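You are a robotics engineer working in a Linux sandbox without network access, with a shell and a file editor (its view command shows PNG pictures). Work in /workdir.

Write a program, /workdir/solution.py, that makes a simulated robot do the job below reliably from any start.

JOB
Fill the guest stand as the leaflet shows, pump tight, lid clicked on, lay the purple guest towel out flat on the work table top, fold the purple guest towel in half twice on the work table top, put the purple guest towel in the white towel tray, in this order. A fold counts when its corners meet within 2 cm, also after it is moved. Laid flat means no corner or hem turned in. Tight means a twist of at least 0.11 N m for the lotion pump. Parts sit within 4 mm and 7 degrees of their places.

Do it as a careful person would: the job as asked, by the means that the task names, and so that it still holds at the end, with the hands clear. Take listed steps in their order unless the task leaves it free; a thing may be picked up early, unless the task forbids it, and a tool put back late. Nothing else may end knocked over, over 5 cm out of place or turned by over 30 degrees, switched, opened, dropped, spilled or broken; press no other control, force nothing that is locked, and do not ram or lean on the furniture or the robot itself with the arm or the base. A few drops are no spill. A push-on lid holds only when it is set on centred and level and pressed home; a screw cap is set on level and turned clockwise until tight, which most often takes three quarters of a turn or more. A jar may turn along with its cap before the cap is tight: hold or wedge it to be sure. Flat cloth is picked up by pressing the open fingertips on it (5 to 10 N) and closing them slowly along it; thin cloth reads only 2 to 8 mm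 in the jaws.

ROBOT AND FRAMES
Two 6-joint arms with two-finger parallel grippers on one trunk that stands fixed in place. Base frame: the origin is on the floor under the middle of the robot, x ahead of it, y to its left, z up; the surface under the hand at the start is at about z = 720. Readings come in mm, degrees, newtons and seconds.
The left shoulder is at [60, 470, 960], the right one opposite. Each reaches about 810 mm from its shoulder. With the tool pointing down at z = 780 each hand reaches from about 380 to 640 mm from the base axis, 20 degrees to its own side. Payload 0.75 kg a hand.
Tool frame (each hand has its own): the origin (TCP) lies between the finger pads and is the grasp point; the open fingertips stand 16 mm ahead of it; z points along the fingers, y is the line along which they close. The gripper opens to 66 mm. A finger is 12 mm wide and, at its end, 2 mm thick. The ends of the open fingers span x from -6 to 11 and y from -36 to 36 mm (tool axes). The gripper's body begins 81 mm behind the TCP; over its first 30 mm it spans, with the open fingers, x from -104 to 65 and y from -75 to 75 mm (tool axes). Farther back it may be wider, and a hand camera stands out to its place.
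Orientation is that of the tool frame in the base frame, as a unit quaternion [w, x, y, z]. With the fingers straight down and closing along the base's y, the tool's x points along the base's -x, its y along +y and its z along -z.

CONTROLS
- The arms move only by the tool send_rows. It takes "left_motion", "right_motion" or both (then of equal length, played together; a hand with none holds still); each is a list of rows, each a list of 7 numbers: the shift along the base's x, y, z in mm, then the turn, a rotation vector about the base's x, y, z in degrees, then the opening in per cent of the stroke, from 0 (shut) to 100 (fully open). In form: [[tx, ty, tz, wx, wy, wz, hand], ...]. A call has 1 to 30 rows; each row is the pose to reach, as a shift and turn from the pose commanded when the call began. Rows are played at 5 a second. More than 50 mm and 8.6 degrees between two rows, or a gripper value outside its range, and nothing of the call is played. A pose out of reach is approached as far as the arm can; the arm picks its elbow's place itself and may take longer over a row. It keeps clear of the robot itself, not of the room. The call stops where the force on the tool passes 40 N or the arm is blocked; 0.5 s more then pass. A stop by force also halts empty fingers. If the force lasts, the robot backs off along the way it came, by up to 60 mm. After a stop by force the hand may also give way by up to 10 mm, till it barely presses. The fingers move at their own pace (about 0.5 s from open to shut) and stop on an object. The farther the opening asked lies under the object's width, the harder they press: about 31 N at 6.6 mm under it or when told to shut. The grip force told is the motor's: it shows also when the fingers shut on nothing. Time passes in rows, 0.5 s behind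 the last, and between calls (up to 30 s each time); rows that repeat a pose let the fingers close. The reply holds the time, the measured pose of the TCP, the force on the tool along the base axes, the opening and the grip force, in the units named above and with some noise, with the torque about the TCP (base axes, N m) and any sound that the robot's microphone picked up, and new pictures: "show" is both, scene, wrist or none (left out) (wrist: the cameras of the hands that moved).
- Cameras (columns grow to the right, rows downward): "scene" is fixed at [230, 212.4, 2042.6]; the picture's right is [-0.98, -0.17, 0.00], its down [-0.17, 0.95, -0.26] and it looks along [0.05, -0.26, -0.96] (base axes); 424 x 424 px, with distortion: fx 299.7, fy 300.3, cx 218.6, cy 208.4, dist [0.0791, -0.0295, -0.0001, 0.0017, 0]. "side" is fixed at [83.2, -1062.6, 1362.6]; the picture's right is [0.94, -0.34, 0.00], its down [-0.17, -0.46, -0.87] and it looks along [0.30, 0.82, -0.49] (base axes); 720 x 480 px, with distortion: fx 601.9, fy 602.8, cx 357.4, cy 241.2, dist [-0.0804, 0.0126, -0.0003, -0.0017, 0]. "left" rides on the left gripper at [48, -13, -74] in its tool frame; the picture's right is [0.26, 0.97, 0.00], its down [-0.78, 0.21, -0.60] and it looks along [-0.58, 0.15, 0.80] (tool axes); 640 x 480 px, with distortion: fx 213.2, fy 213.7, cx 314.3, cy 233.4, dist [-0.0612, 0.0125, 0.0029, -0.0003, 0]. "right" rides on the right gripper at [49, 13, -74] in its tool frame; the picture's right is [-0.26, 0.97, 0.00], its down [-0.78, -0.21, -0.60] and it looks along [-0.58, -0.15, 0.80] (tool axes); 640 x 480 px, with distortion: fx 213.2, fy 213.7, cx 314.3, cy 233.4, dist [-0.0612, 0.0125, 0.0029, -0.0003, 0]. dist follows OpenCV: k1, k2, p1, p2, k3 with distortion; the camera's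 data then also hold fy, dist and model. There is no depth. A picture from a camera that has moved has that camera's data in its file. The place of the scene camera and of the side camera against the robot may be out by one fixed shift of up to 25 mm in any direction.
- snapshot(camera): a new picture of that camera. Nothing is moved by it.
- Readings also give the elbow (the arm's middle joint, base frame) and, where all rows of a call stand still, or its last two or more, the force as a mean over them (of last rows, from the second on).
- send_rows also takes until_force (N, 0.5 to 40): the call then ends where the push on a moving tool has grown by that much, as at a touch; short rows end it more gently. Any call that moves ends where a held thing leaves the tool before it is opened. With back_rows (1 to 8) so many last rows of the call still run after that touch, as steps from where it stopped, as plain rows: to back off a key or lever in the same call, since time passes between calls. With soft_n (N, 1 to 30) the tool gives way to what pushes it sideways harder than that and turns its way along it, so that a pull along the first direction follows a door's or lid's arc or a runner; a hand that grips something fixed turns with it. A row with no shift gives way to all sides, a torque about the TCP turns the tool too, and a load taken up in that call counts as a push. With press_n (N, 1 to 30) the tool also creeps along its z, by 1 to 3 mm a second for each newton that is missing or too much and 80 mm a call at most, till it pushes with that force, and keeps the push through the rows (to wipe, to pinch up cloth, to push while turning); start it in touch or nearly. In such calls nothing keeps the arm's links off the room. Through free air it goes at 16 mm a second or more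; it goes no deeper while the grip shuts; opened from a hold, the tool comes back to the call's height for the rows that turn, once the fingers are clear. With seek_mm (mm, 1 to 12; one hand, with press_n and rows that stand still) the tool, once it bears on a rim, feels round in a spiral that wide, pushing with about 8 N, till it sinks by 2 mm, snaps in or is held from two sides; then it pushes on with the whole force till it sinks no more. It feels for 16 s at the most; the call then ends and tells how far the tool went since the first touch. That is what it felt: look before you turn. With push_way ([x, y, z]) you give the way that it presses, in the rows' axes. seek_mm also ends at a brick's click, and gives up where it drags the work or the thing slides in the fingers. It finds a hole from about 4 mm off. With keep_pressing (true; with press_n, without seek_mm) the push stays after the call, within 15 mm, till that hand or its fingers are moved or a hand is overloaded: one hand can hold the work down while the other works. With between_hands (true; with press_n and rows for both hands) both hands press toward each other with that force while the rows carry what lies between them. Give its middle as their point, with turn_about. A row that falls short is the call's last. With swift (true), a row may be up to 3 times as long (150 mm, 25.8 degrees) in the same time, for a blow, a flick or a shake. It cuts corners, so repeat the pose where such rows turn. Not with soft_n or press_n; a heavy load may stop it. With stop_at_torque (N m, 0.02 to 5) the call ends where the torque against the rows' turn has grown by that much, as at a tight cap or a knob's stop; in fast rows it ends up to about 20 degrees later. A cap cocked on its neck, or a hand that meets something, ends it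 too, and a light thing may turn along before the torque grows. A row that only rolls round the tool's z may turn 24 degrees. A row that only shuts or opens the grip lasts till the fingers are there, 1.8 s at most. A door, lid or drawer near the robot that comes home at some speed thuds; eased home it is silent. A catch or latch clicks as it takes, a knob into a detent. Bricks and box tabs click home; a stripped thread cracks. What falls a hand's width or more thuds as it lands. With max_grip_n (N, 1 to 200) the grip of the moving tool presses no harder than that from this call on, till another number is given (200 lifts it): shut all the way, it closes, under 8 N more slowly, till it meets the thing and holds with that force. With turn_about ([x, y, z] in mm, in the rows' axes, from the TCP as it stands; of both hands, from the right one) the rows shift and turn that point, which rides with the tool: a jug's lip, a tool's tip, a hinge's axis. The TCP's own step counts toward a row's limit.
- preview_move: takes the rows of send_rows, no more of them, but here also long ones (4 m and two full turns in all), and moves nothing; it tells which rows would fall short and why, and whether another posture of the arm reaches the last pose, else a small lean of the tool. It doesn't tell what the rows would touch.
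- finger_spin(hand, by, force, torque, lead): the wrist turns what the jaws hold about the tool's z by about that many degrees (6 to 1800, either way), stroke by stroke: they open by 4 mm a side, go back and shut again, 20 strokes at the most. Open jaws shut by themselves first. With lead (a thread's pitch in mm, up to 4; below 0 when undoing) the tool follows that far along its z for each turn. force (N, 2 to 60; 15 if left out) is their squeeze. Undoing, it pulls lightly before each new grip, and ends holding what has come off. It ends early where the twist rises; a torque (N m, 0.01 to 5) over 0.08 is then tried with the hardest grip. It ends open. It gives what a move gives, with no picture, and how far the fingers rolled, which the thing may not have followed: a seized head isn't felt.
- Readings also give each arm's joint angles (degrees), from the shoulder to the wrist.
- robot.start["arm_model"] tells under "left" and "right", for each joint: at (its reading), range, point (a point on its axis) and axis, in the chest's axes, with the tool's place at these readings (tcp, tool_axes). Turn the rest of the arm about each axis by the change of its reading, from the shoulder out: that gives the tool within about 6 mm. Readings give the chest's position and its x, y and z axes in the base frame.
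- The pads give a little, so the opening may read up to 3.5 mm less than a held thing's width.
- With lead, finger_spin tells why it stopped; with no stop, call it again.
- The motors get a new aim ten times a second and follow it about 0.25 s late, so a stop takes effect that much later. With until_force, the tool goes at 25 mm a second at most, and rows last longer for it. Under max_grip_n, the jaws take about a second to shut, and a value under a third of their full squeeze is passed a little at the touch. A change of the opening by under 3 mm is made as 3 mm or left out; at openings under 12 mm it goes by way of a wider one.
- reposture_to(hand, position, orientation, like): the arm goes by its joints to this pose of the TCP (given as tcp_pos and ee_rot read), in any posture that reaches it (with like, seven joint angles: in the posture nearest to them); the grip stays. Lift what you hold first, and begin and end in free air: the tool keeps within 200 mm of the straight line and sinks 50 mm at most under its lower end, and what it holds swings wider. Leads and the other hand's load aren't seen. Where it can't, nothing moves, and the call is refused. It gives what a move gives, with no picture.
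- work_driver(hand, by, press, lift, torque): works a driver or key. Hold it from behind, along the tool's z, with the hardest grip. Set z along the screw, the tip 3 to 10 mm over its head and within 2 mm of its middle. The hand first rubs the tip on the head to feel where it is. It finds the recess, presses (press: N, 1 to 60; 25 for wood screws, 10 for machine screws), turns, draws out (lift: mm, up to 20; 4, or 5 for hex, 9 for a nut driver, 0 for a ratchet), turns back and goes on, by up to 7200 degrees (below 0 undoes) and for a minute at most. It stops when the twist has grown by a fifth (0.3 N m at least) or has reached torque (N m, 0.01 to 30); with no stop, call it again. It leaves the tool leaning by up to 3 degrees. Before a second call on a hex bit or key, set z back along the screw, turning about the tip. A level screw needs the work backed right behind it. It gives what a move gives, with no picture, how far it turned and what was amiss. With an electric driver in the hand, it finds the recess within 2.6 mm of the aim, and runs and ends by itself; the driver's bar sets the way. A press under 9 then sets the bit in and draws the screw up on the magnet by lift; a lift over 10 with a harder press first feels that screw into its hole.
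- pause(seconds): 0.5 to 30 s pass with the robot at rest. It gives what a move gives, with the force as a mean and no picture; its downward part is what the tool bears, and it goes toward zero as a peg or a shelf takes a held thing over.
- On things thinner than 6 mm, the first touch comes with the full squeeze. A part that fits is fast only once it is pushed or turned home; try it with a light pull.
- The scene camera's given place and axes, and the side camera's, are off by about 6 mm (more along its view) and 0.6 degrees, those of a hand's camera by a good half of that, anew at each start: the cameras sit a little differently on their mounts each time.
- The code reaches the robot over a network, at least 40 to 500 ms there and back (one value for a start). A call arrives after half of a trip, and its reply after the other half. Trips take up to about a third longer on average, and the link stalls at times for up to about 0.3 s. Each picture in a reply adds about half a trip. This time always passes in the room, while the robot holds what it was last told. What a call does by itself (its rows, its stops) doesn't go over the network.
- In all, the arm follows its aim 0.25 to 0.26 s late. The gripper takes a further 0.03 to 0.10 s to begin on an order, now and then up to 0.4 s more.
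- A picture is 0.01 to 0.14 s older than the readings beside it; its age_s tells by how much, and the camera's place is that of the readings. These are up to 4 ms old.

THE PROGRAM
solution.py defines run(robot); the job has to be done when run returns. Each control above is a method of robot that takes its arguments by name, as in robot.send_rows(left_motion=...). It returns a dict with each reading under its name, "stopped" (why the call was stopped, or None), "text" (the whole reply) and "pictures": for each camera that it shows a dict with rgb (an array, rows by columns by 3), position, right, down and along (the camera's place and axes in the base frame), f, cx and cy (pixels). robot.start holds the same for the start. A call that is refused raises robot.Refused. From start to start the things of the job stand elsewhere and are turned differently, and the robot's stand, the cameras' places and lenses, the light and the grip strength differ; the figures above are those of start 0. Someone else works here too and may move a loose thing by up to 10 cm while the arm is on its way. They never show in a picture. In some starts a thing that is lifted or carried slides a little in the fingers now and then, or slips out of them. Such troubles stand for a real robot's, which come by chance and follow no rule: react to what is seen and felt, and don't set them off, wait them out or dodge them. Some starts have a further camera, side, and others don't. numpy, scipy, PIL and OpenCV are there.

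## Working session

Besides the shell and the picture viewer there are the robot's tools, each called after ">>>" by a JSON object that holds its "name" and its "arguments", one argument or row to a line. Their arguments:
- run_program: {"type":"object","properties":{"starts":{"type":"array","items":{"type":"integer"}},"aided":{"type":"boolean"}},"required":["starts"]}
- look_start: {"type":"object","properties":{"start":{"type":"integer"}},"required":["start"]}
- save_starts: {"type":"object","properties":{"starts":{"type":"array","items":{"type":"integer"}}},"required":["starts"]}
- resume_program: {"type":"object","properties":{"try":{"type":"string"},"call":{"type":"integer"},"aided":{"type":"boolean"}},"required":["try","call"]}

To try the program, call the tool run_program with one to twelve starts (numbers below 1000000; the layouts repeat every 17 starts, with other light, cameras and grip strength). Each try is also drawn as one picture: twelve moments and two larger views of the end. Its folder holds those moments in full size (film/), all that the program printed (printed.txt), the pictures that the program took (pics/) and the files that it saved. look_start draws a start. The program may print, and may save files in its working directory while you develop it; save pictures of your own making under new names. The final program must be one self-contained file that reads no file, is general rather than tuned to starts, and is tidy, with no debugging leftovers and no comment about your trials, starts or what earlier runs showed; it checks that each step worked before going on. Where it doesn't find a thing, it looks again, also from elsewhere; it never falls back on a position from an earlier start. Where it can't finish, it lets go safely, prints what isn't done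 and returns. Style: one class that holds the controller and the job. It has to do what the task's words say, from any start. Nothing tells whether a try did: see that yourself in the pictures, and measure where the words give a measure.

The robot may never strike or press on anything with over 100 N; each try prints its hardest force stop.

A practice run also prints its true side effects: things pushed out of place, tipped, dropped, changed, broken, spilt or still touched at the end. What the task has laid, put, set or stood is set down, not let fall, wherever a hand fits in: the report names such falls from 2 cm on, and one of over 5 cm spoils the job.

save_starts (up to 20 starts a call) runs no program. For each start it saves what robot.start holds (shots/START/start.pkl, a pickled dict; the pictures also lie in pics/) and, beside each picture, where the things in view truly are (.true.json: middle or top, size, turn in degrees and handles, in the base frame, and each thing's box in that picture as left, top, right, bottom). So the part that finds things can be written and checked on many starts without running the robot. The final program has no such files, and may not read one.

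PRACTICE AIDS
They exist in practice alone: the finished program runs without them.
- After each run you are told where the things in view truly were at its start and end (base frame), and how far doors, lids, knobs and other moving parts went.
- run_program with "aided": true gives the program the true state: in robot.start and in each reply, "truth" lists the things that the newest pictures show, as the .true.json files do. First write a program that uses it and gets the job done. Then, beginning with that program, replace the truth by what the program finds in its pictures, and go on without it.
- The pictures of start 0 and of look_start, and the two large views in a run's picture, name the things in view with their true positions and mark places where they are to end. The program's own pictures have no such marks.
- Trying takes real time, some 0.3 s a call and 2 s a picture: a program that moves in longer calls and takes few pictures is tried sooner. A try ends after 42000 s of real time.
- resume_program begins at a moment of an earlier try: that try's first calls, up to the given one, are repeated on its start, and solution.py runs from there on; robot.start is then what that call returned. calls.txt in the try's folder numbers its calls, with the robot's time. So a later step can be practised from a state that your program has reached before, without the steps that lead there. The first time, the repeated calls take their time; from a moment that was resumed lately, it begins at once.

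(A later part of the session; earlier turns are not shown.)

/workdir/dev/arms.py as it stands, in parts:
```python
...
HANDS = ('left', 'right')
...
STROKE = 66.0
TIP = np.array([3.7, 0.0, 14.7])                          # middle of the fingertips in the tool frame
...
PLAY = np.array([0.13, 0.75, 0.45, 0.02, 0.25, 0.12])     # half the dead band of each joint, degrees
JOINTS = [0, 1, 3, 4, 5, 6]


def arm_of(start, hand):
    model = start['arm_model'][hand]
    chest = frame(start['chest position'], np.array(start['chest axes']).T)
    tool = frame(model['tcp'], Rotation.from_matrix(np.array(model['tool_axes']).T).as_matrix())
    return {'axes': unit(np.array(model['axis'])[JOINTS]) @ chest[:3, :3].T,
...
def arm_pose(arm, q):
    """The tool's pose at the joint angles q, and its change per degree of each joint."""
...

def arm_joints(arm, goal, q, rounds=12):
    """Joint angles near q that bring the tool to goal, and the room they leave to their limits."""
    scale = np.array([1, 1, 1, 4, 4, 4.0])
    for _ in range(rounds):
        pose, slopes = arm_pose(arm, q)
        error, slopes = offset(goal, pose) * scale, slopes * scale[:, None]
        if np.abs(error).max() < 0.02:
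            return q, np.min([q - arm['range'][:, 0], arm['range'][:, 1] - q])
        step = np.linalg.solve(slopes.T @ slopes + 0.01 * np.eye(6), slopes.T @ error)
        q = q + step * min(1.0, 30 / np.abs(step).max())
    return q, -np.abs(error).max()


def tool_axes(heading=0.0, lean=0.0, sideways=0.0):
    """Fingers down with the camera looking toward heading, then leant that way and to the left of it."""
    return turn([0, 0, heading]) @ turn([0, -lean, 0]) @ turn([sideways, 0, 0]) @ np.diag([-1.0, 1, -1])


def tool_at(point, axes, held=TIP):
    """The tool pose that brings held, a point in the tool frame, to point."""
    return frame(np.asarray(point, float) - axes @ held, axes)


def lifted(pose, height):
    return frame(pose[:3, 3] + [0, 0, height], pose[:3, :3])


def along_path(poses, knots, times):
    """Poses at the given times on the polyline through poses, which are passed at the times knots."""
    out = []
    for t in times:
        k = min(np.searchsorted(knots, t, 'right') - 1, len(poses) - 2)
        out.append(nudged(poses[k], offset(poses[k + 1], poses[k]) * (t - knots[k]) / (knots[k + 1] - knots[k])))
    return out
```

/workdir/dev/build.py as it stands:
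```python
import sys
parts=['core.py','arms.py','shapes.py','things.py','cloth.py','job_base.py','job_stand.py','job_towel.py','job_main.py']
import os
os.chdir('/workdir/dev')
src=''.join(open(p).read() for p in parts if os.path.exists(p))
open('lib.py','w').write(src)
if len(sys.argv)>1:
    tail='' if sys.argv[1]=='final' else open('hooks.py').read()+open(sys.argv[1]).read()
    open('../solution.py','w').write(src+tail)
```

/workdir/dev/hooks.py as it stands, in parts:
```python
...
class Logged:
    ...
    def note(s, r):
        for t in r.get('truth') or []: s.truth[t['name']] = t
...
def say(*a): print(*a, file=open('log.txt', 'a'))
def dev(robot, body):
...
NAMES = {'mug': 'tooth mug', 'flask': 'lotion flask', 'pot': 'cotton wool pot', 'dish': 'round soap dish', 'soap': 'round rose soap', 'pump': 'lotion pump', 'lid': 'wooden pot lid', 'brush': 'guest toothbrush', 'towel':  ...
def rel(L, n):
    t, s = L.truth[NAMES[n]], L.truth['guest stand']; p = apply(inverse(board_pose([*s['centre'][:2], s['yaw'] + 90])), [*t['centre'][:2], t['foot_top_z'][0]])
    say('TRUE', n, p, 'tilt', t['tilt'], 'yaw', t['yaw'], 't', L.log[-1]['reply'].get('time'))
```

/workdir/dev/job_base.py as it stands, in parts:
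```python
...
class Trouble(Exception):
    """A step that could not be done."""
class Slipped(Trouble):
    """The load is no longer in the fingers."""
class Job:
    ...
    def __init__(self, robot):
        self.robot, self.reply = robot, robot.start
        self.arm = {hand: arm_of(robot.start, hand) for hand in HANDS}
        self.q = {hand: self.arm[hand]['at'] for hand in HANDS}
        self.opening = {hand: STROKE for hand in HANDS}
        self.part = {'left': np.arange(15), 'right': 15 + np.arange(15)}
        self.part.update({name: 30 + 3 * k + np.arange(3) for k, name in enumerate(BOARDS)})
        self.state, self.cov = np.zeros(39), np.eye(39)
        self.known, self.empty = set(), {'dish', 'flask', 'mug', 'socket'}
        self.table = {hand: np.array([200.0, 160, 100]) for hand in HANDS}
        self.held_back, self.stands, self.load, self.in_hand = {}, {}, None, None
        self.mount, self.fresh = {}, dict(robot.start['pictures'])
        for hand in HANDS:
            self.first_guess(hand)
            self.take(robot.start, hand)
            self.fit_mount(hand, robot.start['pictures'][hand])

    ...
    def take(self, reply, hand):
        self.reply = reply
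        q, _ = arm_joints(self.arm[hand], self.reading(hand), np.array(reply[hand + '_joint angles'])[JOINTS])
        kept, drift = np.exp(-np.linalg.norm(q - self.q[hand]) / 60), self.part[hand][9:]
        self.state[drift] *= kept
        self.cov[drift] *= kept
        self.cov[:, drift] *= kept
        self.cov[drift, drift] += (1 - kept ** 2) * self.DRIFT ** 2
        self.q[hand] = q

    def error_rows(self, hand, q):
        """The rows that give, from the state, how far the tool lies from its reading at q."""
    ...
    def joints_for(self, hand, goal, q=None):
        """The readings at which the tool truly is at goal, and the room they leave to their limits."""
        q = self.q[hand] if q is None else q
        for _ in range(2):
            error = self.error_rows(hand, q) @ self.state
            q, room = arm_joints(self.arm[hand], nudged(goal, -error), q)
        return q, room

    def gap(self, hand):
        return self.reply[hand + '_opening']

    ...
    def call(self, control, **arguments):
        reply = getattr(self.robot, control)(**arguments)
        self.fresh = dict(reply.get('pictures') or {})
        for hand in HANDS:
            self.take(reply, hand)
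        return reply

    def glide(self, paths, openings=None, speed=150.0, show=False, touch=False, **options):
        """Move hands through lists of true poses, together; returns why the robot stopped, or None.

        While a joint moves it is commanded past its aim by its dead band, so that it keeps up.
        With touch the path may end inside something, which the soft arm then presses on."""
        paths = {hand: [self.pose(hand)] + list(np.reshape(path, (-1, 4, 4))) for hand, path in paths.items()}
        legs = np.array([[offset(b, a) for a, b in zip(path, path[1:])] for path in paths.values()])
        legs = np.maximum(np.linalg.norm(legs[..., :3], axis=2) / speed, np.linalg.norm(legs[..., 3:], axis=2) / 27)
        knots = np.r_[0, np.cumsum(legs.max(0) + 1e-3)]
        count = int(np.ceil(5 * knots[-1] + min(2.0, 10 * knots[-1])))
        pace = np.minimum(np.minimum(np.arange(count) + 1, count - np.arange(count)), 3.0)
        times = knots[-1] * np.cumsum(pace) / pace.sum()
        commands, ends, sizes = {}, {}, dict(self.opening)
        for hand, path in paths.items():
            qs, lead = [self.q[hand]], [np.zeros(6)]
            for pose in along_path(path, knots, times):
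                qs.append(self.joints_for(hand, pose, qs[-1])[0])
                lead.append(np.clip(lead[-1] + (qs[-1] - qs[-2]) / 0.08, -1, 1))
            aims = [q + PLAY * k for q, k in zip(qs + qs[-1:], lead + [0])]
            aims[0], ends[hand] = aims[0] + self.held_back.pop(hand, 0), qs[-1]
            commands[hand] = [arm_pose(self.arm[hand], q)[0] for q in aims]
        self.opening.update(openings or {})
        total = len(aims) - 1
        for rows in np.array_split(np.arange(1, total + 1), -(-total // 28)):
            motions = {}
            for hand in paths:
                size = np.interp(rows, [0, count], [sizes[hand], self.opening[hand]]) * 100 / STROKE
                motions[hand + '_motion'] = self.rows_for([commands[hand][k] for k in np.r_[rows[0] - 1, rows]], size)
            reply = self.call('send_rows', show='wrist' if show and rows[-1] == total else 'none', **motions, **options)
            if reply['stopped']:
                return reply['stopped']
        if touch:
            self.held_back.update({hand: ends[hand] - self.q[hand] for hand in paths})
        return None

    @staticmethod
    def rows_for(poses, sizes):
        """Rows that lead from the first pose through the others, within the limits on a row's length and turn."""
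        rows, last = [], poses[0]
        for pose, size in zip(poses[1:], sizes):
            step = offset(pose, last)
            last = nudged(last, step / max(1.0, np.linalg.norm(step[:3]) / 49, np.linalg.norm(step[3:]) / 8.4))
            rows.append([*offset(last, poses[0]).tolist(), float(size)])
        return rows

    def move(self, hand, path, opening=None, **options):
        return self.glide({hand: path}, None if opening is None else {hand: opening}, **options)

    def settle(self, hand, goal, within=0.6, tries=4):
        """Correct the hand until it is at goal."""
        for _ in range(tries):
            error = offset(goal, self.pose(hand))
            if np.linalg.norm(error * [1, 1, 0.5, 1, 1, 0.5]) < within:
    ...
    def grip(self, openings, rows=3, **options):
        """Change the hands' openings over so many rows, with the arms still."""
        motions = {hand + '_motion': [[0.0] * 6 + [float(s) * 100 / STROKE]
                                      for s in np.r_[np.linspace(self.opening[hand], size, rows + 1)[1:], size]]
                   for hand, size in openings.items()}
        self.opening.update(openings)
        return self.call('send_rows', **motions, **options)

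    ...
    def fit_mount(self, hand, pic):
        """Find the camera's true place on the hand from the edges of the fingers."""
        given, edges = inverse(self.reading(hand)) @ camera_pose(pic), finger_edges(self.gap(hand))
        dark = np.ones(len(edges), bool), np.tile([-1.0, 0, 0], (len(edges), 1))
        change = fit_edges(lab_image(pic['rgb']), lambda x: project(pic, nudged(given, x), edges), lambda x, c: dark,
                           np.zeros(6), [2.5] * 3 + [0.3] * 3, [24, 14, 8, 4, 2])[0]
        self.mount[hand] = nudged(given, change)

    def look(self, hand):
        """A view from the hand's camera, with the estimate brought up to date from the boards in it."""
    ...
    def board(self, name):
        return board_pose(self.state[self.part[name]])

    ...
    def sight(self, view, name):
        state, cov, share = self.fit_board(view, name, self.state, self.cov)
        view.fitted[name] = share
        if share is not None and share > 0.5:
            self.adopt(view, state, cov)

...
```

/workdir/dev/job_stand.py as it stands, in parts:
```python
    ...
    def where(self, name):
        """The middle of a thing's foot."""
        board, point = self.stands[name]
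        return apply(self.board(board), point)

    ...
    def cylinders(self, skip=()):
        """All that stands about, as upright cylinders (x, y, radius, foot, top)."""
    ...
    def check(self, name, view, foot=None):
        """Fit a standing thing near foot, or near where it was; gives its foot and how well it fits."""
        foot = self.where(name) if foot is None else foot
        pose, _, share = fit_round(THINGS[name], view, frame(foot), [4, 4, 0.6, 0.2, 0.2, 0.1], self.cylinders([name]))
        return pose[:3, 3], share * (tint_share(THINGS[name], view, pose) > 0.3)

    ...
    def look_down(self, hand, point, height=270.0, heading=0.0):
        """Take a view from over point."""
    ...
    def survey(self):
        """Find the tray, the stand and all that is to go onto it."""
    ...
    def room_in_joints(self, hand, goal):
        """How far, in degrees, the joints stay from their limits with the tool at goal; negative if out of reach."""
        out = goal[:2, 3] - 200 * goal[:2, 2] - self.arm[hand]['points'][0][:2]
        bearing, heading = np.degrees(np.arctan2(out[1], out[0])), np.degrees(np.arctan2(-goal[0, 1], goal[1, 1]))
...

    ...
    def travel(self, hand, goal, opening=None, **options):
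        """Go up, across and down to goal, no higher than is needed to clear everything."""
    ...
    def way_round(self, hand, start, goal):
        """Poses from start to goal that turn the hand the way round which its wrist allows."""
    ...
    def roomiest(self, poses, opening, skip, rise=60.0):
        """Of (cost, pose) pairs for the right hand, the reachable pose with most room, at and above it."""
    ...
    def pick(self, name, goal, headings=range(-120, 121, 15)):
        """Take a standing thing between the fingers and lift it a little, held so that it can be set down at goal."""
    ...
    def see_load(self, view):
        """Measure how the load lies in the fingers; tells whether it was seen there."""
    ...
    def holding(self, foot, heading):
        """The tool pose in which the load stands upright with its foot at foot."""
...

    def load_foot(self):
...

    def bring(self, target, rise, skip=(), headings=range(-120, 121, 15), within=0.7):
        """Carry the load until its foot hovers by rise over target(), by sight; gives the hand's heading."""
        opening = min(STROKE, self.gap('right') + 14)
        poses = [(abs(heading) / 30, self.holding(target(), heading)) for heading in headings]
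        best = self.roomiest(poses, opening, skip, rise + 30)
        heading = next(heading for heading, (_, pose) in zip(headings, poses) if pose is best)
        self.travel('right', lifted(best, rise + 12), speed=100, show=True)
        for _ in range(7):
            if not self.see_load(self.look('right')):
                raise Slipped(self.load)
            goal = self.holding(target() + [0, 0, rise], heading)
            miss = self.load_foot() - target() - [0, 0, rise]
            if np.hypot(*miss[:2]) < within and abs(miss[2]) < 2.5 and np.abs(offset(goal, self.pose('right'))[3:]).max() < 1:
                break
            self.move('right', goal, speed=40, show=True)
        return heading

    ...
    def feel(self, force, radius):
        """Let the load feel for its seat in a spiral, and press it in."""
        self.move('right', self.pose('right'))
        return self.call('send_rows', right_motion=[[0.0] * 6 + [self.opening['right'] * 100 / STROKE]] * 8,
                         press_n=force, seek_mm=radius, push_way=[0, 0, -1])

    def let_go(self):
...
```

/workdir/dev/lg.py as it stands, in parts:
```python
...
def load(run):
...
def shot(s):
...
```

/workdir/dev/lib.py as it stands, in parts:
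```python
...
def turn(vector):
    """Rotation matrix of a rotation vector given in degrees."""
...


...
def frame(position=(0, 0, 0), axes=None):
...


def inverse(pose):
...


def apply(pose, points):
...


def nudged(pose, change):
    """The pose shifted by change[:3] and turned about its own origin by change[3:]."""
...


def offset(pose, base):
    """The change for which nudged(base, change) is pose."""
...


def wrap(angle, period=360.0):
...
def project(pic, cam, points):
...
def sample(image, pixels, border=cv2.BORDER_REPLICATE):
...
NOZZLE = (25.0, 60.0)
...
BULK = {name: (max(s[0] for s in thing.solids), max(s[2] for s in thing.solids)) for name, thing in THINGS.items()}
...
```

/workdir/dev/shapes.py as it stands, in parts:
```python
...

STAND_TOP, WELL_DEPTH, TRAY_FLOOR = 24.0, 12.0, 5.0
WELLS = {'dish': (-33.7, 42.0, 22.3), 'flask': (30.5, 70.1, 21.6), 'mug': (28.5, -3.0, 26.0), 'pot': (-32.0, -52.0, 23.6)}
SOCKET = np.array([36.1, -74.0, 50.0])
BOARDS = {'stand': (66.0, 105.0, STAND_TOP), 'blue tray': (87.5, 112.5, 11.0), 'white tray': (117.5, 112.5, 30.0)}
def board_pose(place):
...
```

```bash
cd /workdir/dev; cat > t23.py <<'E'
from lg import *
import sys
np.set_printoptions(precision=2,suppress=True,linewidth=200)
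def moves(run,h='right'):
    L=pickle.load(open(f'../runs/{run}/log.pkl','rb')); st=L['start']; arm=arm_of(st,h); q=arm['at']; out=[]
    def rd(r): w,x,y,z=r[h+'_ee_rot']; return frame(r[h+'_tcp_pos'],Rotation.from_quat([x,y,z,w]).as_matrix())
    for i,l in enumerate(L['log']):
        r=l['reply']
        if h+'_ee_rot' not in r: continue
        q1=arm_joints(arm,rd(r),np.array(r[h+'_joint angles'])[JOINTS])[0]
        if h+'_motion' in l['args']:
            T=arm_pose(arm,q)[0]; C=[];c=q
            for m in l['args'][h+'_motion']: c=arm_joints(arm,nudged(T,np.array(m[:6])),c)[0]; C.append(c-q)
            out.append((i+1,np.array(C),q1-q,q,np.array(m[:3]),arm_pose(arm,q1)[0][:3,3]-T[:3,3],l))
        q=q1
    return out
if __name__=='__main__':
  for i,C,dq,q,m,d,l in moves(sys.argv[1])[int(sys.argv[2]):int(sys.argv[3])]:
    print('%2d %2d'%(i,len(C)),m.round(1),(d-m).round(1),*['| %6.2f %5.2f %5.2f'%(C[-1,j],C[-2,j]-C[-1,j],dq[j]-C[-1,j]) for j in (0,1,2,4)])
E
python3 t23.py 010_start3 2 32
```

```text
 3  6 [ 14.7  18.1 -70.3] [-2.6  0.   0.7] |   4.23  0.13  0.17 |   4.93  0.75 -0.46 |   8.15  0.45  0.51 | -22.99 -0.25 -0.07
 4  5 [  1.7   0.2 -22.9] [-0.4  0.1 -1.6] |  -0.11 -0.13  0.13 |   3.33  0.75  0.22 |   0.81  0.45  0.08 |  -4.17 -0.25 -0.22
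 5  7 [  0.5  -0.3 -29.7] [-0.5 -0.   0.6] |  -0.13 -0.13 -0.04 |   4.38  0.75 -0.10 |   1.02  0.45  0.00 |  -5.59 -0.25  0.22
 6  6 [0. 0. 0.] [-0.  0. -0.] |   0.00  0.00  0.00 |   0.00  0.00  0.00 |   0.00  0.00 -0.00 |   0.00  0.00  0.00
 7 14 [169.9   7.8  33.8] [ 0.4  0.4 -4.9] |  -6.09 -0.13  0.07 |  20.47  0.75  0.66 | -45.81 -0.45 -0.17 |  25.34 -0.25 -0.31
 8  4 [-1.1 -0.5 -6.1] [-1.5 -0.2 -2. ] |  -0.09 -0.13 -0.09 |   0.60  0.75 -0.03 |   0.20  0.45  0.49 |  -0.41 -0.25 -0.37
 9  2 [1.6 0.4 1.9] [-0.6 -0.7 -1.2] |   0.07  0.12  0.02 |  -0.07 -0.65  0.08 |  -0.30 -0.45  0.13 |   0.07  0.23 -0.05
10  2 [0.4 0.7 1.2] [ 1.  -0.2  0.9] |   0.04  0.07 -0.07 |  -0.10 -0.75  0.16 |  -0.08 -0.45 -0.48 |   0.06  0.18  0.42
11  2 [-1.   0.1 -0.9] [ 1.5  0.3 -0.1] |   0.04  0.07 -0.03 |  -0.14 -0.75  0.10 |   0.45  0.45 -0.18 |  -0.37 -0.25 -0.22
12  2 [-1.6 -0.2  0.3] [-0.4 -0.4 -1. ] |   0.04  0.06 -0.04 |  -0.06 -0.54  0.05 |   0.07  0.37  0.11 |   0.39  0.25 -0.09
13  2 [0.5 0.2 0.9] [-0.8 -0.2 -1.9] |   0.02  0.03 -0.02 |  -0.15 -0.75  0.19 |   0.08  0.45  0.06 |  -0.17 -0.25 -0.01
14  2 [0.7 0.2 1.9] [-1.4  0.3 -1.2] |   0.02  0.03  0.08 |  -0.16 -0.75  0.16 |  -0.11 -0.45 -0.03 |   0.09  0.25  0.31
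15  5 [ 1.4 -0.3 -9.8] [1.6 1.  6.5] |  -0.08 -0.13  0.04 |   0.87  0.75 -0.71 |   0.43  0.45 -0.07 |  -1.74 -0.25  0.13
16  2 [1.6 1.  6.5] [-1.9 -1.1 -6.6] |   0.04  0.00 -0.01 |  -0.69  0.00  0.73 |  -0.10  0.00  0.05 |   0.14  0.00  0.01
17  8 [0. 0. 0.] [  0.7  -0.7 -16.6] |   0.00  0.00 -0.14 |   0.00  0.00  0.52 |   0.00  0.00  2.58 |   0.00  0.00 -5.02
18  3 [ 2.7  0.8 -0.8] [0.4 0.4 1.6] |   0.04  0.06  0.05 |   2.13  0.75 -0.19 |  -3.89 -0.45  0.01 |   4.20  0.25  0.01
19  2 [0.4 0.4 1.6] [-0.3 -0.4 -1.6] |   0.05  0.00 -0.06 |  -0.19  0.00  0.21 |   0.01  0.00 -0.04 |   0.01  0.00  0.01
20  5 [0. 0. 0.] [ 1.   0.3 -0. ] |   0.00  0.00 -0.02 |   0.00  0.00  0.03 |   0.00  0.00 -0.06 |   0.00  0.00 -0.21
21  6 [ 0.2  0.1 37.7] [-0.2  0.3 -5.6] |  -0.00 -0.00  0.02 |  -3.42 -0.75  0.93 |  -1.52 -0.44 -0.54 |   4.94  0.25  0.30
22 12 [-240.4    2.7   19.5] [ 3.3 -1.3 10.8] |  13.32  0.13  0.54 | -38.00 -0.75 -1.18 |  58.38  0.45 -1.27 | -21.18 -0.25  2.54
23  6 [ -3.2   2.2 -33. ] [-1.8  0.5  0.2] |  -0.61 -0.13  0.27 |   4.81  0.74 -0.33 |   2.36  0.45  0.43 |  -7.24 -0.25 -0.29
24  3 [ 2.5 -1.1 -0.3] [-1.5 -1.  -1.7] |  -0.43 -0.13 -0.08 |   0.37  0.75  0.30 |  -0.43 -0.45  0.08 |   0.19  0.25  0.15
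25  2 [1.5 1.  1.7] [ 0.6 -0.5 -0.3] |   0.09  0.13 -0.05 |  -0.30 -0.75  0.12 |  -0.08 -0.45 -0.08 |  -0.14 -0.25  0.02
26  9 [ -0.7   0.3 -43.9] [0.2 0.4 1.8] |   0.06  0.09  0.08 |   7.77  0.75 -0.38 |   1.53  0.45  0.04 |  -9.36 -0.25  0.14
27  6 [0. 0. 0.] [0.1 0.1 0. ] |   0.00  0.00  0.12 |   0.00  0.00  0.02 |   0.00  0.00 -0.04 |   0.00  0.00  0.03
28 18 [235.7  65.4  34.7] [-1.2  0.2 -6.5] |  -5.78 -0.13  0.06 |  30.65  0.75  0.66 | -66.06 -0.45  0.09 |  35.45 -0.07 -0.32
29  4 [ 0.5 -0.3 -6.1] [ 0.1  0.6 -1.7] |  -0.16 -0.13  0.07 |   0.24  0.75  0.11 |   0.79  0.45  0.14 |  -1.57 -0.25 -0.40
30  6 [  0.2  -0.9 -10.1] [-0.7 -0.9  0.3] |  -0.40 -0.13 -0.08 |   0.94  0.75 -0.08 |   0.31  0.45  0.09 |  -1.22 -0.25  0.19
31  6 [ -0.9  -0.9 -11. ] [0.  1.6 5.1] |  -0.06  0.04  0.15 |   0.85  0.75 -0.67 |   0.69  0.45  0.21 |  -1.54 -0.25  0.05
32  2 [-0.7  0.7  5.4] [ 0.6 -0.7 -5.5] |   0.07  0.00 -0.06 |  -0.73  0.00  0.72 |   0.28  0.00 -0.24 |   0.25  0.00 -0.28
```

```bash
cd /workdir/dev; cat > t24.py <<'E'
from t23 import *
for run,h in (('007_start0','right'),('007_start4','right'),('007_start0','left'),('007_start4','left'),('009_start0','right'),('009_start5','right'),('010_start0','right'),('010_start3','right')):
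    M=moves(run,h); arm=arm_of(pickle.load(open(f'../runs/{run}/log.pkl','rb'))['start'],h)
    C=None; rows=[]
    for i,_,dq,q,m,d,l in M:
        if C is None: C=frame(arm_pose(arm,q)[0][:3,3],tool_axes())
        if l['reply']['stopped'] or 'press_n' in l['args']: break
        cs=[];c=q
        for mm in l['args'][h+'_motion']: c=arm_joints(arm,nudged(C,np.array(mm[:6])),c)[0]; cs.append(c)
        C=nudged(C,np.array(mm[:6])); cs=np.array(cs); q1=q+dq; T,Jc=arm_pose(arm,q1)
        lever=(Jc[2]+np.radians(np.cross(Jc[3:].T,-100*T[:3,2]))[:,2])/np.radians(400)
        cl=cs[-1] if run<'008' or len(cs)<2 else cs[-2]
        rows.append((cl-q1,dq,lever,np.sign(cl-cs[-1]) if run>'008' else np.sign(dq)))
    e,dq,lev,sg=map(np.array,zip(*rows)); print(run,h,len(e))
    for j in range(6):
        k=(np.abs(dq[:,j])>.3)&(sg[:,j]==np.sign(dq[:,j])); s=np.sign(dq[k,j]); t=lev[k,j]
        A=np.c_[1+0*s,t,s,s*np.abs(t)]; x=np.linalg.solve(A.T@A+np.diag([0,.01,.001,.03]),A.T@e[k,j])
        if j in(1,2) or run=='007_start0' or h=='right' and run=='010_start3': print('   ',j,k.sum(),x,'res %.2f'%(e[k,j]-A@x).std(),'lever',lev[:,j].min().round(2),lev[:,j].max().round(2))
E
python3 t24.py
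```

```text
007_start0 right 74
    0 25 [0.09 0.   0.23 0.  ] res 0.15 lever 0.0 0.0
    1 41 [0.91 1.33 0.45 0.15] res 0.24 lever -1.26 -0.61
    2 42 [ 0.03 -0.11  0.51 -0.26] res 0.20 lever -0.67 -0.21
    3 28 [-0.12  5.16  0.06  0.07] res 0.24 lever -0.05 0.08
    4 53 [-0.87  0.97  0.12  0.03] res 0.24 lever -0.04 0.16
    5 36 [0.02 0.04 0.28 0.01] res 0.46 lever -0.0 0.0
007_start4 right 75
    1 46 [1.19 1.78 0.11 0.65] res 0.15 lever -1.29 -0.49
    2 49 [-0.08 -0.1   0.34  0.01] res 0.21 lever -0.68 -0.16
007_start0 left 9
    0 9 [0.08 0.   0.19 0.  ] res 0.10 lever 0.0 0.0
    1 8 [ 1.59  1.47  0.94 -0.16] res 0.12 lever -1.31 -0.88
    2 9 [ 0.57 -0.45 -0.51  1.35] res 0.34 lever -0.73 -0.62
    3 9 [-0.34  1.08  0.1  -0.05] res 0.20 lever -0.02 0.04
    4 9 [-2.11  0.53 -0.04 -0.78] res 0.24 lever -0.04 0.06
    5 9 [0.52 0.   0.24 0.  ] res 0.29 lever -0.0 0.0
007_start4 left 9
    1 8 [-0.71 -1.02  0.87 -0.43] res 0.29 lever -1.22 -0.81
    2 9 [ 0.4  -0.1  -1.09  2.33] res 0.24 lever -0.72 -0.57
009_start0 right 140
    1 51 [0.71 1.29 0.62 0.18] res 0.13 lever -1.23 -0.9
    2 61 [-0.27 -0.37  0.6  -0.21] res 0.18 lever -0.71 -0.59
009_start5 right 140
    1 61 [0.56 1.35 0.32 0.42] res 0.18 lever -1.23 -0.9
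    2 70 [-0.59 -1.12  0.52 -0.09] res 0.23 lever -0.71 -0.58
010_start0 right 46
    1 28 [1.08 1.6  0.67 0.29] res 0.18 lever -1.28 -0.65
    2 29 [-0.58 -0.97  0.52  0.07] res 0.26 lever -0.68 -0.36
010_start3 right 16
    0 4 [0.04 0.   0.28 0.  ] res 0.07 lever 0.0 0.0
    1 7 [ 0.95  1.29  1.32 -0.39] res 0.06 lever -1.29 -0.84
    2 9 [-0.43 -0.88  0.62 -0.34] res 0.27 lever -0.68 -0.46
    3 6 [-0.05  0.18  0.03  0.05] res 0.10 lever 0.0 0.01
    4 10 [-0.9  -0.89  0.27  0.09] res 0.22 lever 0.01 0.06
    5 9 [0.13 0.   0.14 0.  ] res 0.16 lever -0.0 0.0
```

```bash
cd /workdir/dev; python3 - <<'E'
s=open('arms.py').read()
import re
s=re.sub(r"PLAY = .*\n","",s)
s=s.replace("JOINTS = [0, 1, 3, 4, 5, 6]\n","""JOINTS = [0, 1, 3, 4, 5, 6]

# A moving joint trails its command by: an offset, sag per load, friction, and friction per load (degrees).
TRAIL = np.array([[0, 0, 0.2, 0], [0, 1.35, 0.3, 0.5], [0, 0.7, 0.43, 0], [0, 0, 0.1, 0], [0, 0, 0.2, 0], [0, 0, 0.18, 0]])
TRAIL_SPREAD = np.array([[0.3, 0, 0.07, 0], [0.7, 0.3, 0.15, 0.2], [0.5, 0.4, 0.1, 0.1], [0.3, 0, 0.05, 0],
                         [0.4, 0, 0.07, 0], [0.3, 0, 0.07, 0]])
""")
s=s.replace("def arm_joints(",'''def trail_terms(arm, q, way):
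    """Per joint, what the numbers of TRAIL are multiplied with at q, when it moves this way (-1 to 1)."""
    pose, slopes = arm_pose(arm, q)
    load = (slopes[2] + np.radians(np.cross(slopes[3:].T, -100 * pose[:3, 2]))[:, 2]) / np.radians(400)
    return np.c_[np.ones(6), load, way, way * np.abs(load)]


def arm_joints(''')
open('arms.py','w').write(s)
s=open('job_base.py').read()
a=s.index("        commands, ends, sizes"); b=s.index("    @staticmethod\n    def rows_for")
s=s[:a]+'''        commands, ends, sizes = {}, {}, dict(self.opening)
        for hand, path in paths.items():
            q, way, aims = self.q[hand], np.zeros(6), [self.aim[hand]]
            for pose in along_path(path, knots, times):
                before, q = q, self.joints_for(hand, pose, q)[0]
                way = np.clip(way + (q - before) / 0.08, -1, 1)
                aims.append(self.aim_for(hand, q, way))
            ends[hand] = aims[-1], way, self.aim_for(hand, q, 0 * way)
            commands[hand] = [arm_pose(self.arm[hand], aim)[0] for aim in aims + [ends[hand][2]]]
        self.opening.update(openings or {})
        for rows in np.array_split(np.arange(1, count + 2), count // 28 + 1):
            motions = {}
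            for hand in paths:
                size = np.interp(rows, [0, count], [sizes[hand], self.opening[hand]]) * 100 / STROKE
                motions[hand + '_motion'] = self.rows_for([commands[hand][k] for k in np.r_[rows[0] - 1, rows]], size)
            reply = self.call('send_rows', show='wrist' if show and rows[-1] > count else 'none', **motions, **options)
            if reply['stopped']:
                self.lose_aim(*paths)
                return reply['stopped']
        for hand, (aim, way, self.aim[hand]) in ends.items():
            if not touch:
                self.learn_trail(hand, aim, way)
        return None

    def aim_for(self, hand, q, way):
        """The command under which the joints come to q, moving this way."""
        return q + (trail_terms(self.arm[hand], q, way) * self.trail[hand]).sum(1)

    def learn_trail(self, hand, aim, way):
        terms, cov = trail_terms(self.arm[hand], self.q[hand], way), self.trail_cov[hand]
        for j in np.flatnonzero(np.abs(way) > 0.99):
            gain = cov[j] @ terms[j] / (terms[j] @ cov[j] @ terms[j] + 0.14 ** 2)
            self.trail[hand][j] += gain * np.clip(aim[j] - self.q[hand][j] - terms[j] @ self.trail[hand][j], -1.5, 1.5)
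            cov[j] -= np.outer(gain, terms[j] @ cov[j])

    def lose_aim(self, *hands):
        """The robot has chosen the command itself; take it to lie where the arm rests."""
        for hand in hands:
            self.aim[hand] = self.aim_for(hand, self.q[hand], np.zeros(6))
            self.trail_cov[hand][:, 0, 0] += TRAIL_SPREAD[:, 0] ** 2

'''+s[b:]
s=s.replace("While a joint moves it is commanded past its aim by its dead band, so that it keeps up.","While a joint moves it is commanded ahead by as much as it trails, which is learnt on the way.")
s=s.replace("""        self.held_back, self.stands, self.load, self.in_hand = {}, {}, None, None
""","""        self.trail = {hand: TRAIL.copy() for hand in HANDS}
        self.trail_cov = {hand: TRAIL_SPREAD[:, None] ** 2 * np.eye(4) for hand in HANDS}
        self.aim, self.stands, self.load, self.in_hand = {}, {}, None, None
""")
s=s.replace("""            self.fit_mount(hand, robot""","""            self.lose_aim(hand)
            self.fit_mount(hand, robot""")
s=s.replace("""        self.q[hand] = q

""","""        self.trail_cov[hand][:, 0, 0] += 0.002 * (kept < 0.999) + 0.25 * (1 - kept) ** 2
        self.q[hand] = q

""")
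open('job_base.py','w').write(s)
s=open('job_stand.py').read()
s=s.replace("""        return self.call('send_rows', right_motion=[[0.0] * 6 + [self.opening['right'] * 100 / STROKE]] * 8,
                         press_n=force, seek_mm=radius, push_way=[0, 0, -1])
""","""        reply = self.call('send_rows', right_motion=[[0.0] * 6 + [self.opening['right'] * 100 / STROKE]] * 8,
                          press_n=force, seek_mm=radius, push_way=[0, 0, -1])
        self.lose_aim('right')
        return reply
""")
open('job_stand.py','w').write(s)
s=open('shapes.py').read().replace("24.0, 12.0, 5.0","24.0, 14.0, 5.0"); open('shapes.py','w').write(s)
E
python3 - <<'E'
import pickle
L=pickle.load(open('/workdir/runs/010_start3/log.pkl','rb'))
for l in L['log']:
    if 'seek_mm' in l['args']: print([x for x in l['reply']['text'].split('\n') if not x.startswith(('left_','chest'))])
E
```

```text
['time: 45.4', 'right_tcp_pos: [541.5, -344.5, 795.5]', 'right_ee_rot: [-0.007, -0.018, 1.0, 0.003]', 'right_force: [-5.6, -1.2, 0.5]', 'right_mean force: [-1.44, -0.47, 9.33]', 'right_wrist_torque: [-0.05, -0.29, 0.02]', 'right_opening: 50.4', 'right_finger_force: 32.6', 'right_joint angles: [14.4, 41.0, 0.0, 79.5, 0.7, 60.2, 11.9]', 'right_elbow: [293.8, -410.0, 1147.1]', "right joints allow a turn about the tool's z of: [160.0, -180.0]", 'the right tool went since the first touch: [-4.8, -0.7, -5.7]', 'stopped in row 8 (right hand): it sank and bears again, or is held from two sides; the commanded pose is now the measured one']
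['time: 117.1', 'right_tcp_pos: [480.1, -302.1, 769.7]', 'right_ee_rot: [-0.014, 0.116, 0.993, 0.004]', 'right_force: [-3.6, -1.2, 4.1]', 'right_mean force: [-0.68, 0.15, 9.28]', 'right_wrist_torque: [0.15, -0.27, 0.02]', 'right_opening: 57.1', 'right_finger_force: 31.6', 'right_joint angles: [21.2, 37.1, 0.0, 93.3, 1.6, 50.9, 33.5]', 'right_elbow: [273.1, -387.0, 1163.8]', "right joints allow a turn about the tool's z of: [140.0, -210.0]", 'the right tool went since the first touch: [-3.1, -3.8, -5.2]', 'stopped in row 8 (right hand): it sank and bears again, or is held from two sides; the commanded pose is now the measured one']
```

```bash
cd /workdir/dev; python3 - <<'E'
s=open('job_stand.py').read()
a=s.index("    def bring(self")
s=s[:a]+'''    def align(self, target, heading, within):
        """Bring the load's foot to target(), by sight."""
        for _ in range(6):
            if not self.see_load(self.look('right')):
                raise Slipped(f'the {self.load} slipped')
            goal, miss = self.holding(target(), heading), self.load_foot() - target()
            if np.hypot(*miss[:2]) < within and abs(miss[2]) < 2 and np.abs(offset(goal, self.pose('right'))[3:]).max() < 1:
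                break
            self.move('right', nudged(goal, np.r_[miss * 0.15, 0, 0, 0]), speed=40, show=True)
        say('  aligned', _, miss)

    def carry(self, target, rise, skip=(), headings=range(-120, 121, 15)):
        """Carry the load until its foot hovers by rise over target; gives the hand's heading."""
        poses = [(abs(heading) / 30, self.holding(target, heading)) for heading in headings]
        best = self.roomiest(poses, min(STROKE, self.gap('right') + 14), skip, rise + 25)
        self.travel('right', lifted(best, rise), speed=100, show=True)
        return next(heading for heading, (_, pose) in zip(headings, poses) if pose is best)

    def lower(self, foot, heading):
        """Lower the load toward foot, with the soft arm as a spring; gives how far above it the load has stayed."""
        self.move('right', self.holding(foot, heading), speed=25, touch=True)
        return self.load_foot()[2] - foot[2]

    def insert(self, seat, depth, heading, within=0.7):
        """Lower the load onto seat(), which lies by depth under the rim that it has to pass."""
        for _ in range(8):
            self.align(lambda: seat() + [0, 0, depth + 4], heading, within)
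            entry = min(depth + 2, 8)
            left = self.lower(seat() + [0, 0, depth - entry], heading)
            say('  lowered', left, self.load_foot() - seat(), self.reply['right_force'])
            if left < entry - 3:
                left = self.lower(np.r_[self.load_foot()[:2], seat()[2] - 3], heading)
                say('  seated', left, self.load_foot() - seat(), self.reply['right_force'])
                if left < 6:
                    return
            self.move('right', self.holding(seat() + [0, 0, depth + 5], heading), speed=40, show=True)
        raise Trouble(f'the {self.load} would not go into its place')

    def let_go(self):
        """Open the fingers and draw the hand up clear of the load."""
        name, top = self.load, BULK[self.load][1]
        self.move('right', self.pose('right'))
        self.note(name, self.load_foot())
        self.load = None
        self.grip({'right': min(STROKE, self.gap('right') + 14)}, 4)
        tips = apply(self.pose('right'), TIP)[2]
        self.move('right', lifted(self.pose('right'), self.where(name)[2] + top + 15 - tips), speed=70, show=True)

    # ------------------------------------------------------------ filling the stand

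    def place_of(self, name):
        """Where the foot of a thing belongs."""
        well, height = PLACES[name]
        return apply(self.board('stand'), [*WELLS[well][:2], STAND_TOP - WELL_DEPTH + height])

    def seat(self, name):
        """Stand a thing in its well."""
        self.pick(name, self.place_of(name))
        heading = self.carry(self.place_of(name), WELL_DEPTH + 12)
        self.insert(lambda: self.place_of(name), WELL_DEPTH, heading)
        self.empty.discard(name)
        self.let_go()
        say('check', self.check(name, self.look('right'), self.place_of(name)), self.place_of(name))

    def park(self, name):
        """Set a thing aside on the emptiest spot of the tray."""
        spots = apply(self.board('blue tray'), [(x, y, TRAY_FLOOR) for x in range(-20, 49, 4) for y in range(-72, 73, 4)])
        spot = max(spots, key=lambda p: min(np.hypot(p[0] - x, p[1] - y) - r for x, y, r, _, _ in self.cylinders([name])))
        self.pick(name, spot)
        heading = self.carry(spot, 12)
        self.align(lambda: spot + [0, 0, 6], heading, 3)
        say('  parked', self.lower(spot - [0, 0, 4], heading))
        self.let_go()

    def lay_soap(self):
        self.pick('soap', self.place_of('soap'))
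        heading = self.carry(self.place_of('soap'), 22, ['dish'])
        self.insert(lambda: self.place_of('soap'), 8, heading, 1.2)
        self.let_go()

    def close_pot(self):
        self.pick('lid', self.place_of('lid'))
        heading = self.carry(self.place_of('lid'), 22, ['pot'])
        self.align(lambda: self.place_of('lid') + [0, 0, 12], heading, 0.7)
        say('  lid', self.lower(self.place_of('lid') + [0, 0, 1], heading), self.load_foot() - self.place_of('lid'), self.reply['right_force'])
        for force in (8, 18, 28):
            self.move('right', self.pose('right'))
            reply = self.call('send_rows', right_motion=[[0.0] * 6 + [self.opening['right'] * 100 / STROKE]] * 12, press_n=force, push_way=[0, 0, -1])
            self.lose_aim('right')
            say('  press', force, self.load_foot() - self.place_of('lid'), extra(reply), rel(self.robot, 'lid'))
        self.let_go()

    def nozzle_bearing(self, view, pose):
        """Which way the nozzle of the pump at pose points, in degrees about its axis."""
        angles = np.arange(-180, 180, 3.0)
        gold = view.lab[..., 2] * (1 - view.hidden)

        def level(side):
            points = [apply(frame(axes=turn([0, 0, a])), [(r, side, NOZZLE[1]) for r in range(15, 24, 2)]) for a in angles]
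            return sample(gold, project(view.pic, view.cam, apply(pose, points))).mean(1)

        return angles[np.argmax(level(0) - np.maximum(level(-5), level(5)))]

    def screw_pump(self):
        view = self.look_down('right', self.where('pump'), 220)
        nozzle = self.nozzle_bearing(view, frame(self.where('pump')))
        say('nozzle', nozzle)
        self.pick('pump', self.place_of('pump'), [wrap(nozzle, 180)])
        self.move('right', lifted(self.pose('right'), 56), speed=40)
        heading = self.carry(self.place_of('pump'), 60, ['flask'], [150, 135, 120, 90, 60, 30, 0][:1])
        self.align(lambda: self.place_of('pump') + [0, 0, 48], heading, 0.8)
        for z in (30, 14, 0):
            say('  pump', z, self.lower(self.place_of('pump') + [0, 0, z], heading), self.load_foot() - self.place_of('pump'), self.reply['right_force'], rel(self.robot, 'pump'))
        for stroke_ in range(3):
            for k in range(6):
                self.move('right', self.pose('right'))
                foot = np.r_[self.place_of('pump')[:2], self.load_foot()[2]]
                stopped = self.move('right', [self.holding(foot, heading - a) for a in (15, 30, 45)], press_n=15, push_way=[0, 0, -1], stop_at_torque=0.16, show=True)
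                self.lose_aim('right')
                heading = np.degrees(np.arctan2(-self.pose('right')[0, 1], self.pose('right')[1, 1]))
                say('  turn', round(heading), self.load_foot() - self.place_of('pump'), self.reply['right_force'], np.array(self.reply['right_wrist_torque']) * 100, extra(self.reply), rel(self.robot, 'pump'), rel(self.robot, 'flask'))
                if stopped:
                    break
            if stopped:
                break
            self.grip({'right': 60})
            heading += 270
            self.move('right', self.way_round('right', self.pose('right'), self.holding(foot, heading)))
            self.grip({'right': 0}, 5)
        self.let_go()
'''
open('job_stand.py','w').write(s)
s=open('shapes.py').read()
s=s.replace("SOCKET =","PLACES = {'mug': ('mug', 0), 'flask': ('flask', 0), 'pump': ('flask', 33), 'pot': ('pot', 0), 'dish': ('dish', 0),\n          'lid': ('pot', 32), 'soap': ('dish', 19)}       # the well, and how far over its floor the thing's foot belongs\nSOCKET =",1); open('shapes.py','w').write(s)
s=open('hooks.py').read()
a=s.index("def rel(")
s=s[:a]+'''def rel(L, n):
    if NAMES[n] not in L.truth: return ''
    t, s = L.truth[NAMES[n]], L.truth['guest stand']; p = apply(inverse(board_pose([*s['centre'][:2], s['yaw'] + 90])), [*t['centre'][:2], t['foot_top_z'][0]])
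    return 'TRUE %s %s tilt %s yaw %s' % (n, p.round(), t['tilt'], t['yaw'])
def extra(r): return [x[:150] for x in r['text'].split('\\n') if not x.startswith(('left', 'chest', 'right_', 'right joints', 'time', 'pictures', 'truth'))]
'''
open('hooks.py','w').write(s)
E
cat > e3.py <<'E'
def body(J, L):
    J.survey()
    for f, a, n in ((J.seat, ['mug'], 'mug'), (J.seat, ['flask'], 'flask'), (J.screw_pump, [], 'pump'), (J.park, ['lid'], 'lid'), (J.seat, ['pot'], 'pot'), (J.seat, ['dish'], 'dish'), (J.close_pot, [], 'lid'), (J.lay_soap, [], 'soap')):
        say('==', n, len(L.log)); f(*a); say(rel(L, n))
    say(J.trail['right'] * 10)
def run(robot): dev(robot, body)
E
python3 build.py e3.py; cat > t25.py <<'E'
from lg import *
for s in range(17):
    J,T=shot(s); t=T['guest stand']; B=board_pose([*t['centre'][:2],t['yaw']+90]); f=apply(B,[30.5,70.1,78]); b=apply(B,[36,-74,150])
    print(s,t['centre'][:2],'r %.0f'%np.hypot(f[0]-60,f[1]+470),'flask room %.1f %.1f'%tuple(J.room_in_joints('right',tool_at(f+[0,0,u],tool_axes(0))) for u in(0,65)),'brush top %.1f'%J.room_in_joints('right',tool_at(b,tool_axes(0))),'brush',T['guest toothbrush']['centre'][:2])
E
python3 t25.py
```

```text
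0 [510.0, -390.0] r 503 flask room 29.5 34.7 brush top 38.6 brush [263.0, -408.0]
1 [510.0, -390.0] r 503 flask room 29.5 34.7 brush top 38.6 brush [275.0, -406.0]
2 [510.0, -440.0] r 491 flask room 31.8 37.3 brush top 38.3 brush [267.0, -470.0]
3 [510.0, -340.0] r 521 flask room 26.3 31.2 brush top 38.0 brush [268.0, -369.0]
4 [460.0, -390.0] r 456 flask room 37.5 43.6 brush top 47.6 brush [217.0, -432.0]
5 [460.0, -390.0] r 456 flask room 37.5 43.6 brush top 47.6 brush [225.0, -406.0]
6 [560.0, -390.0] r 551 flask room 19.4 23.5 brush top 27.8 brush [318.0, -409.0]
7 [560.0, -390.0] r 551 flask room 19.5 23.6 brush top 27.9 brush [314.0, -427.0]
8 [510.0, -390.0] r 503 flask room 29.5 34.7 brush top 38.6 brush [275.0, -406.0]
9 [510.0, -390.0] r 503 flask room 29.5 34.7 brush top 38.6 brush [265.0, -422.0]
10 [589.0, -392.0] r 576 flask room 12.5 15.3 brush top 18.1 brush [325.0, -406.0]
11 [460.0, -390.0] r 456 flask room 37.5 43.6 brush top 47.6 brush [225.0, -406.0]
12 [531.0, -392.0] r 526 flask room 25.2 30.0 brush top 35.3 brush [275.0, -405.0]
13 [460.0, -490.0] r 433 flask room 41.0 47.5 brush top 45.9 brush [225.0, -506.0]
14 [510.0, -390.0] r 503 flask room 29.5 34.7 brush top 38.6 brush [268.0, -420.0]
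15 [460.0, -390.0] r 456 flask room 37.5 43.6 brush top 47.6 brush [224.0, -411.0]
16 [560.0, -340.0] r 567 flask room 15.2 18.7 brush top 27.1 brush [325.0, -356.0]
```

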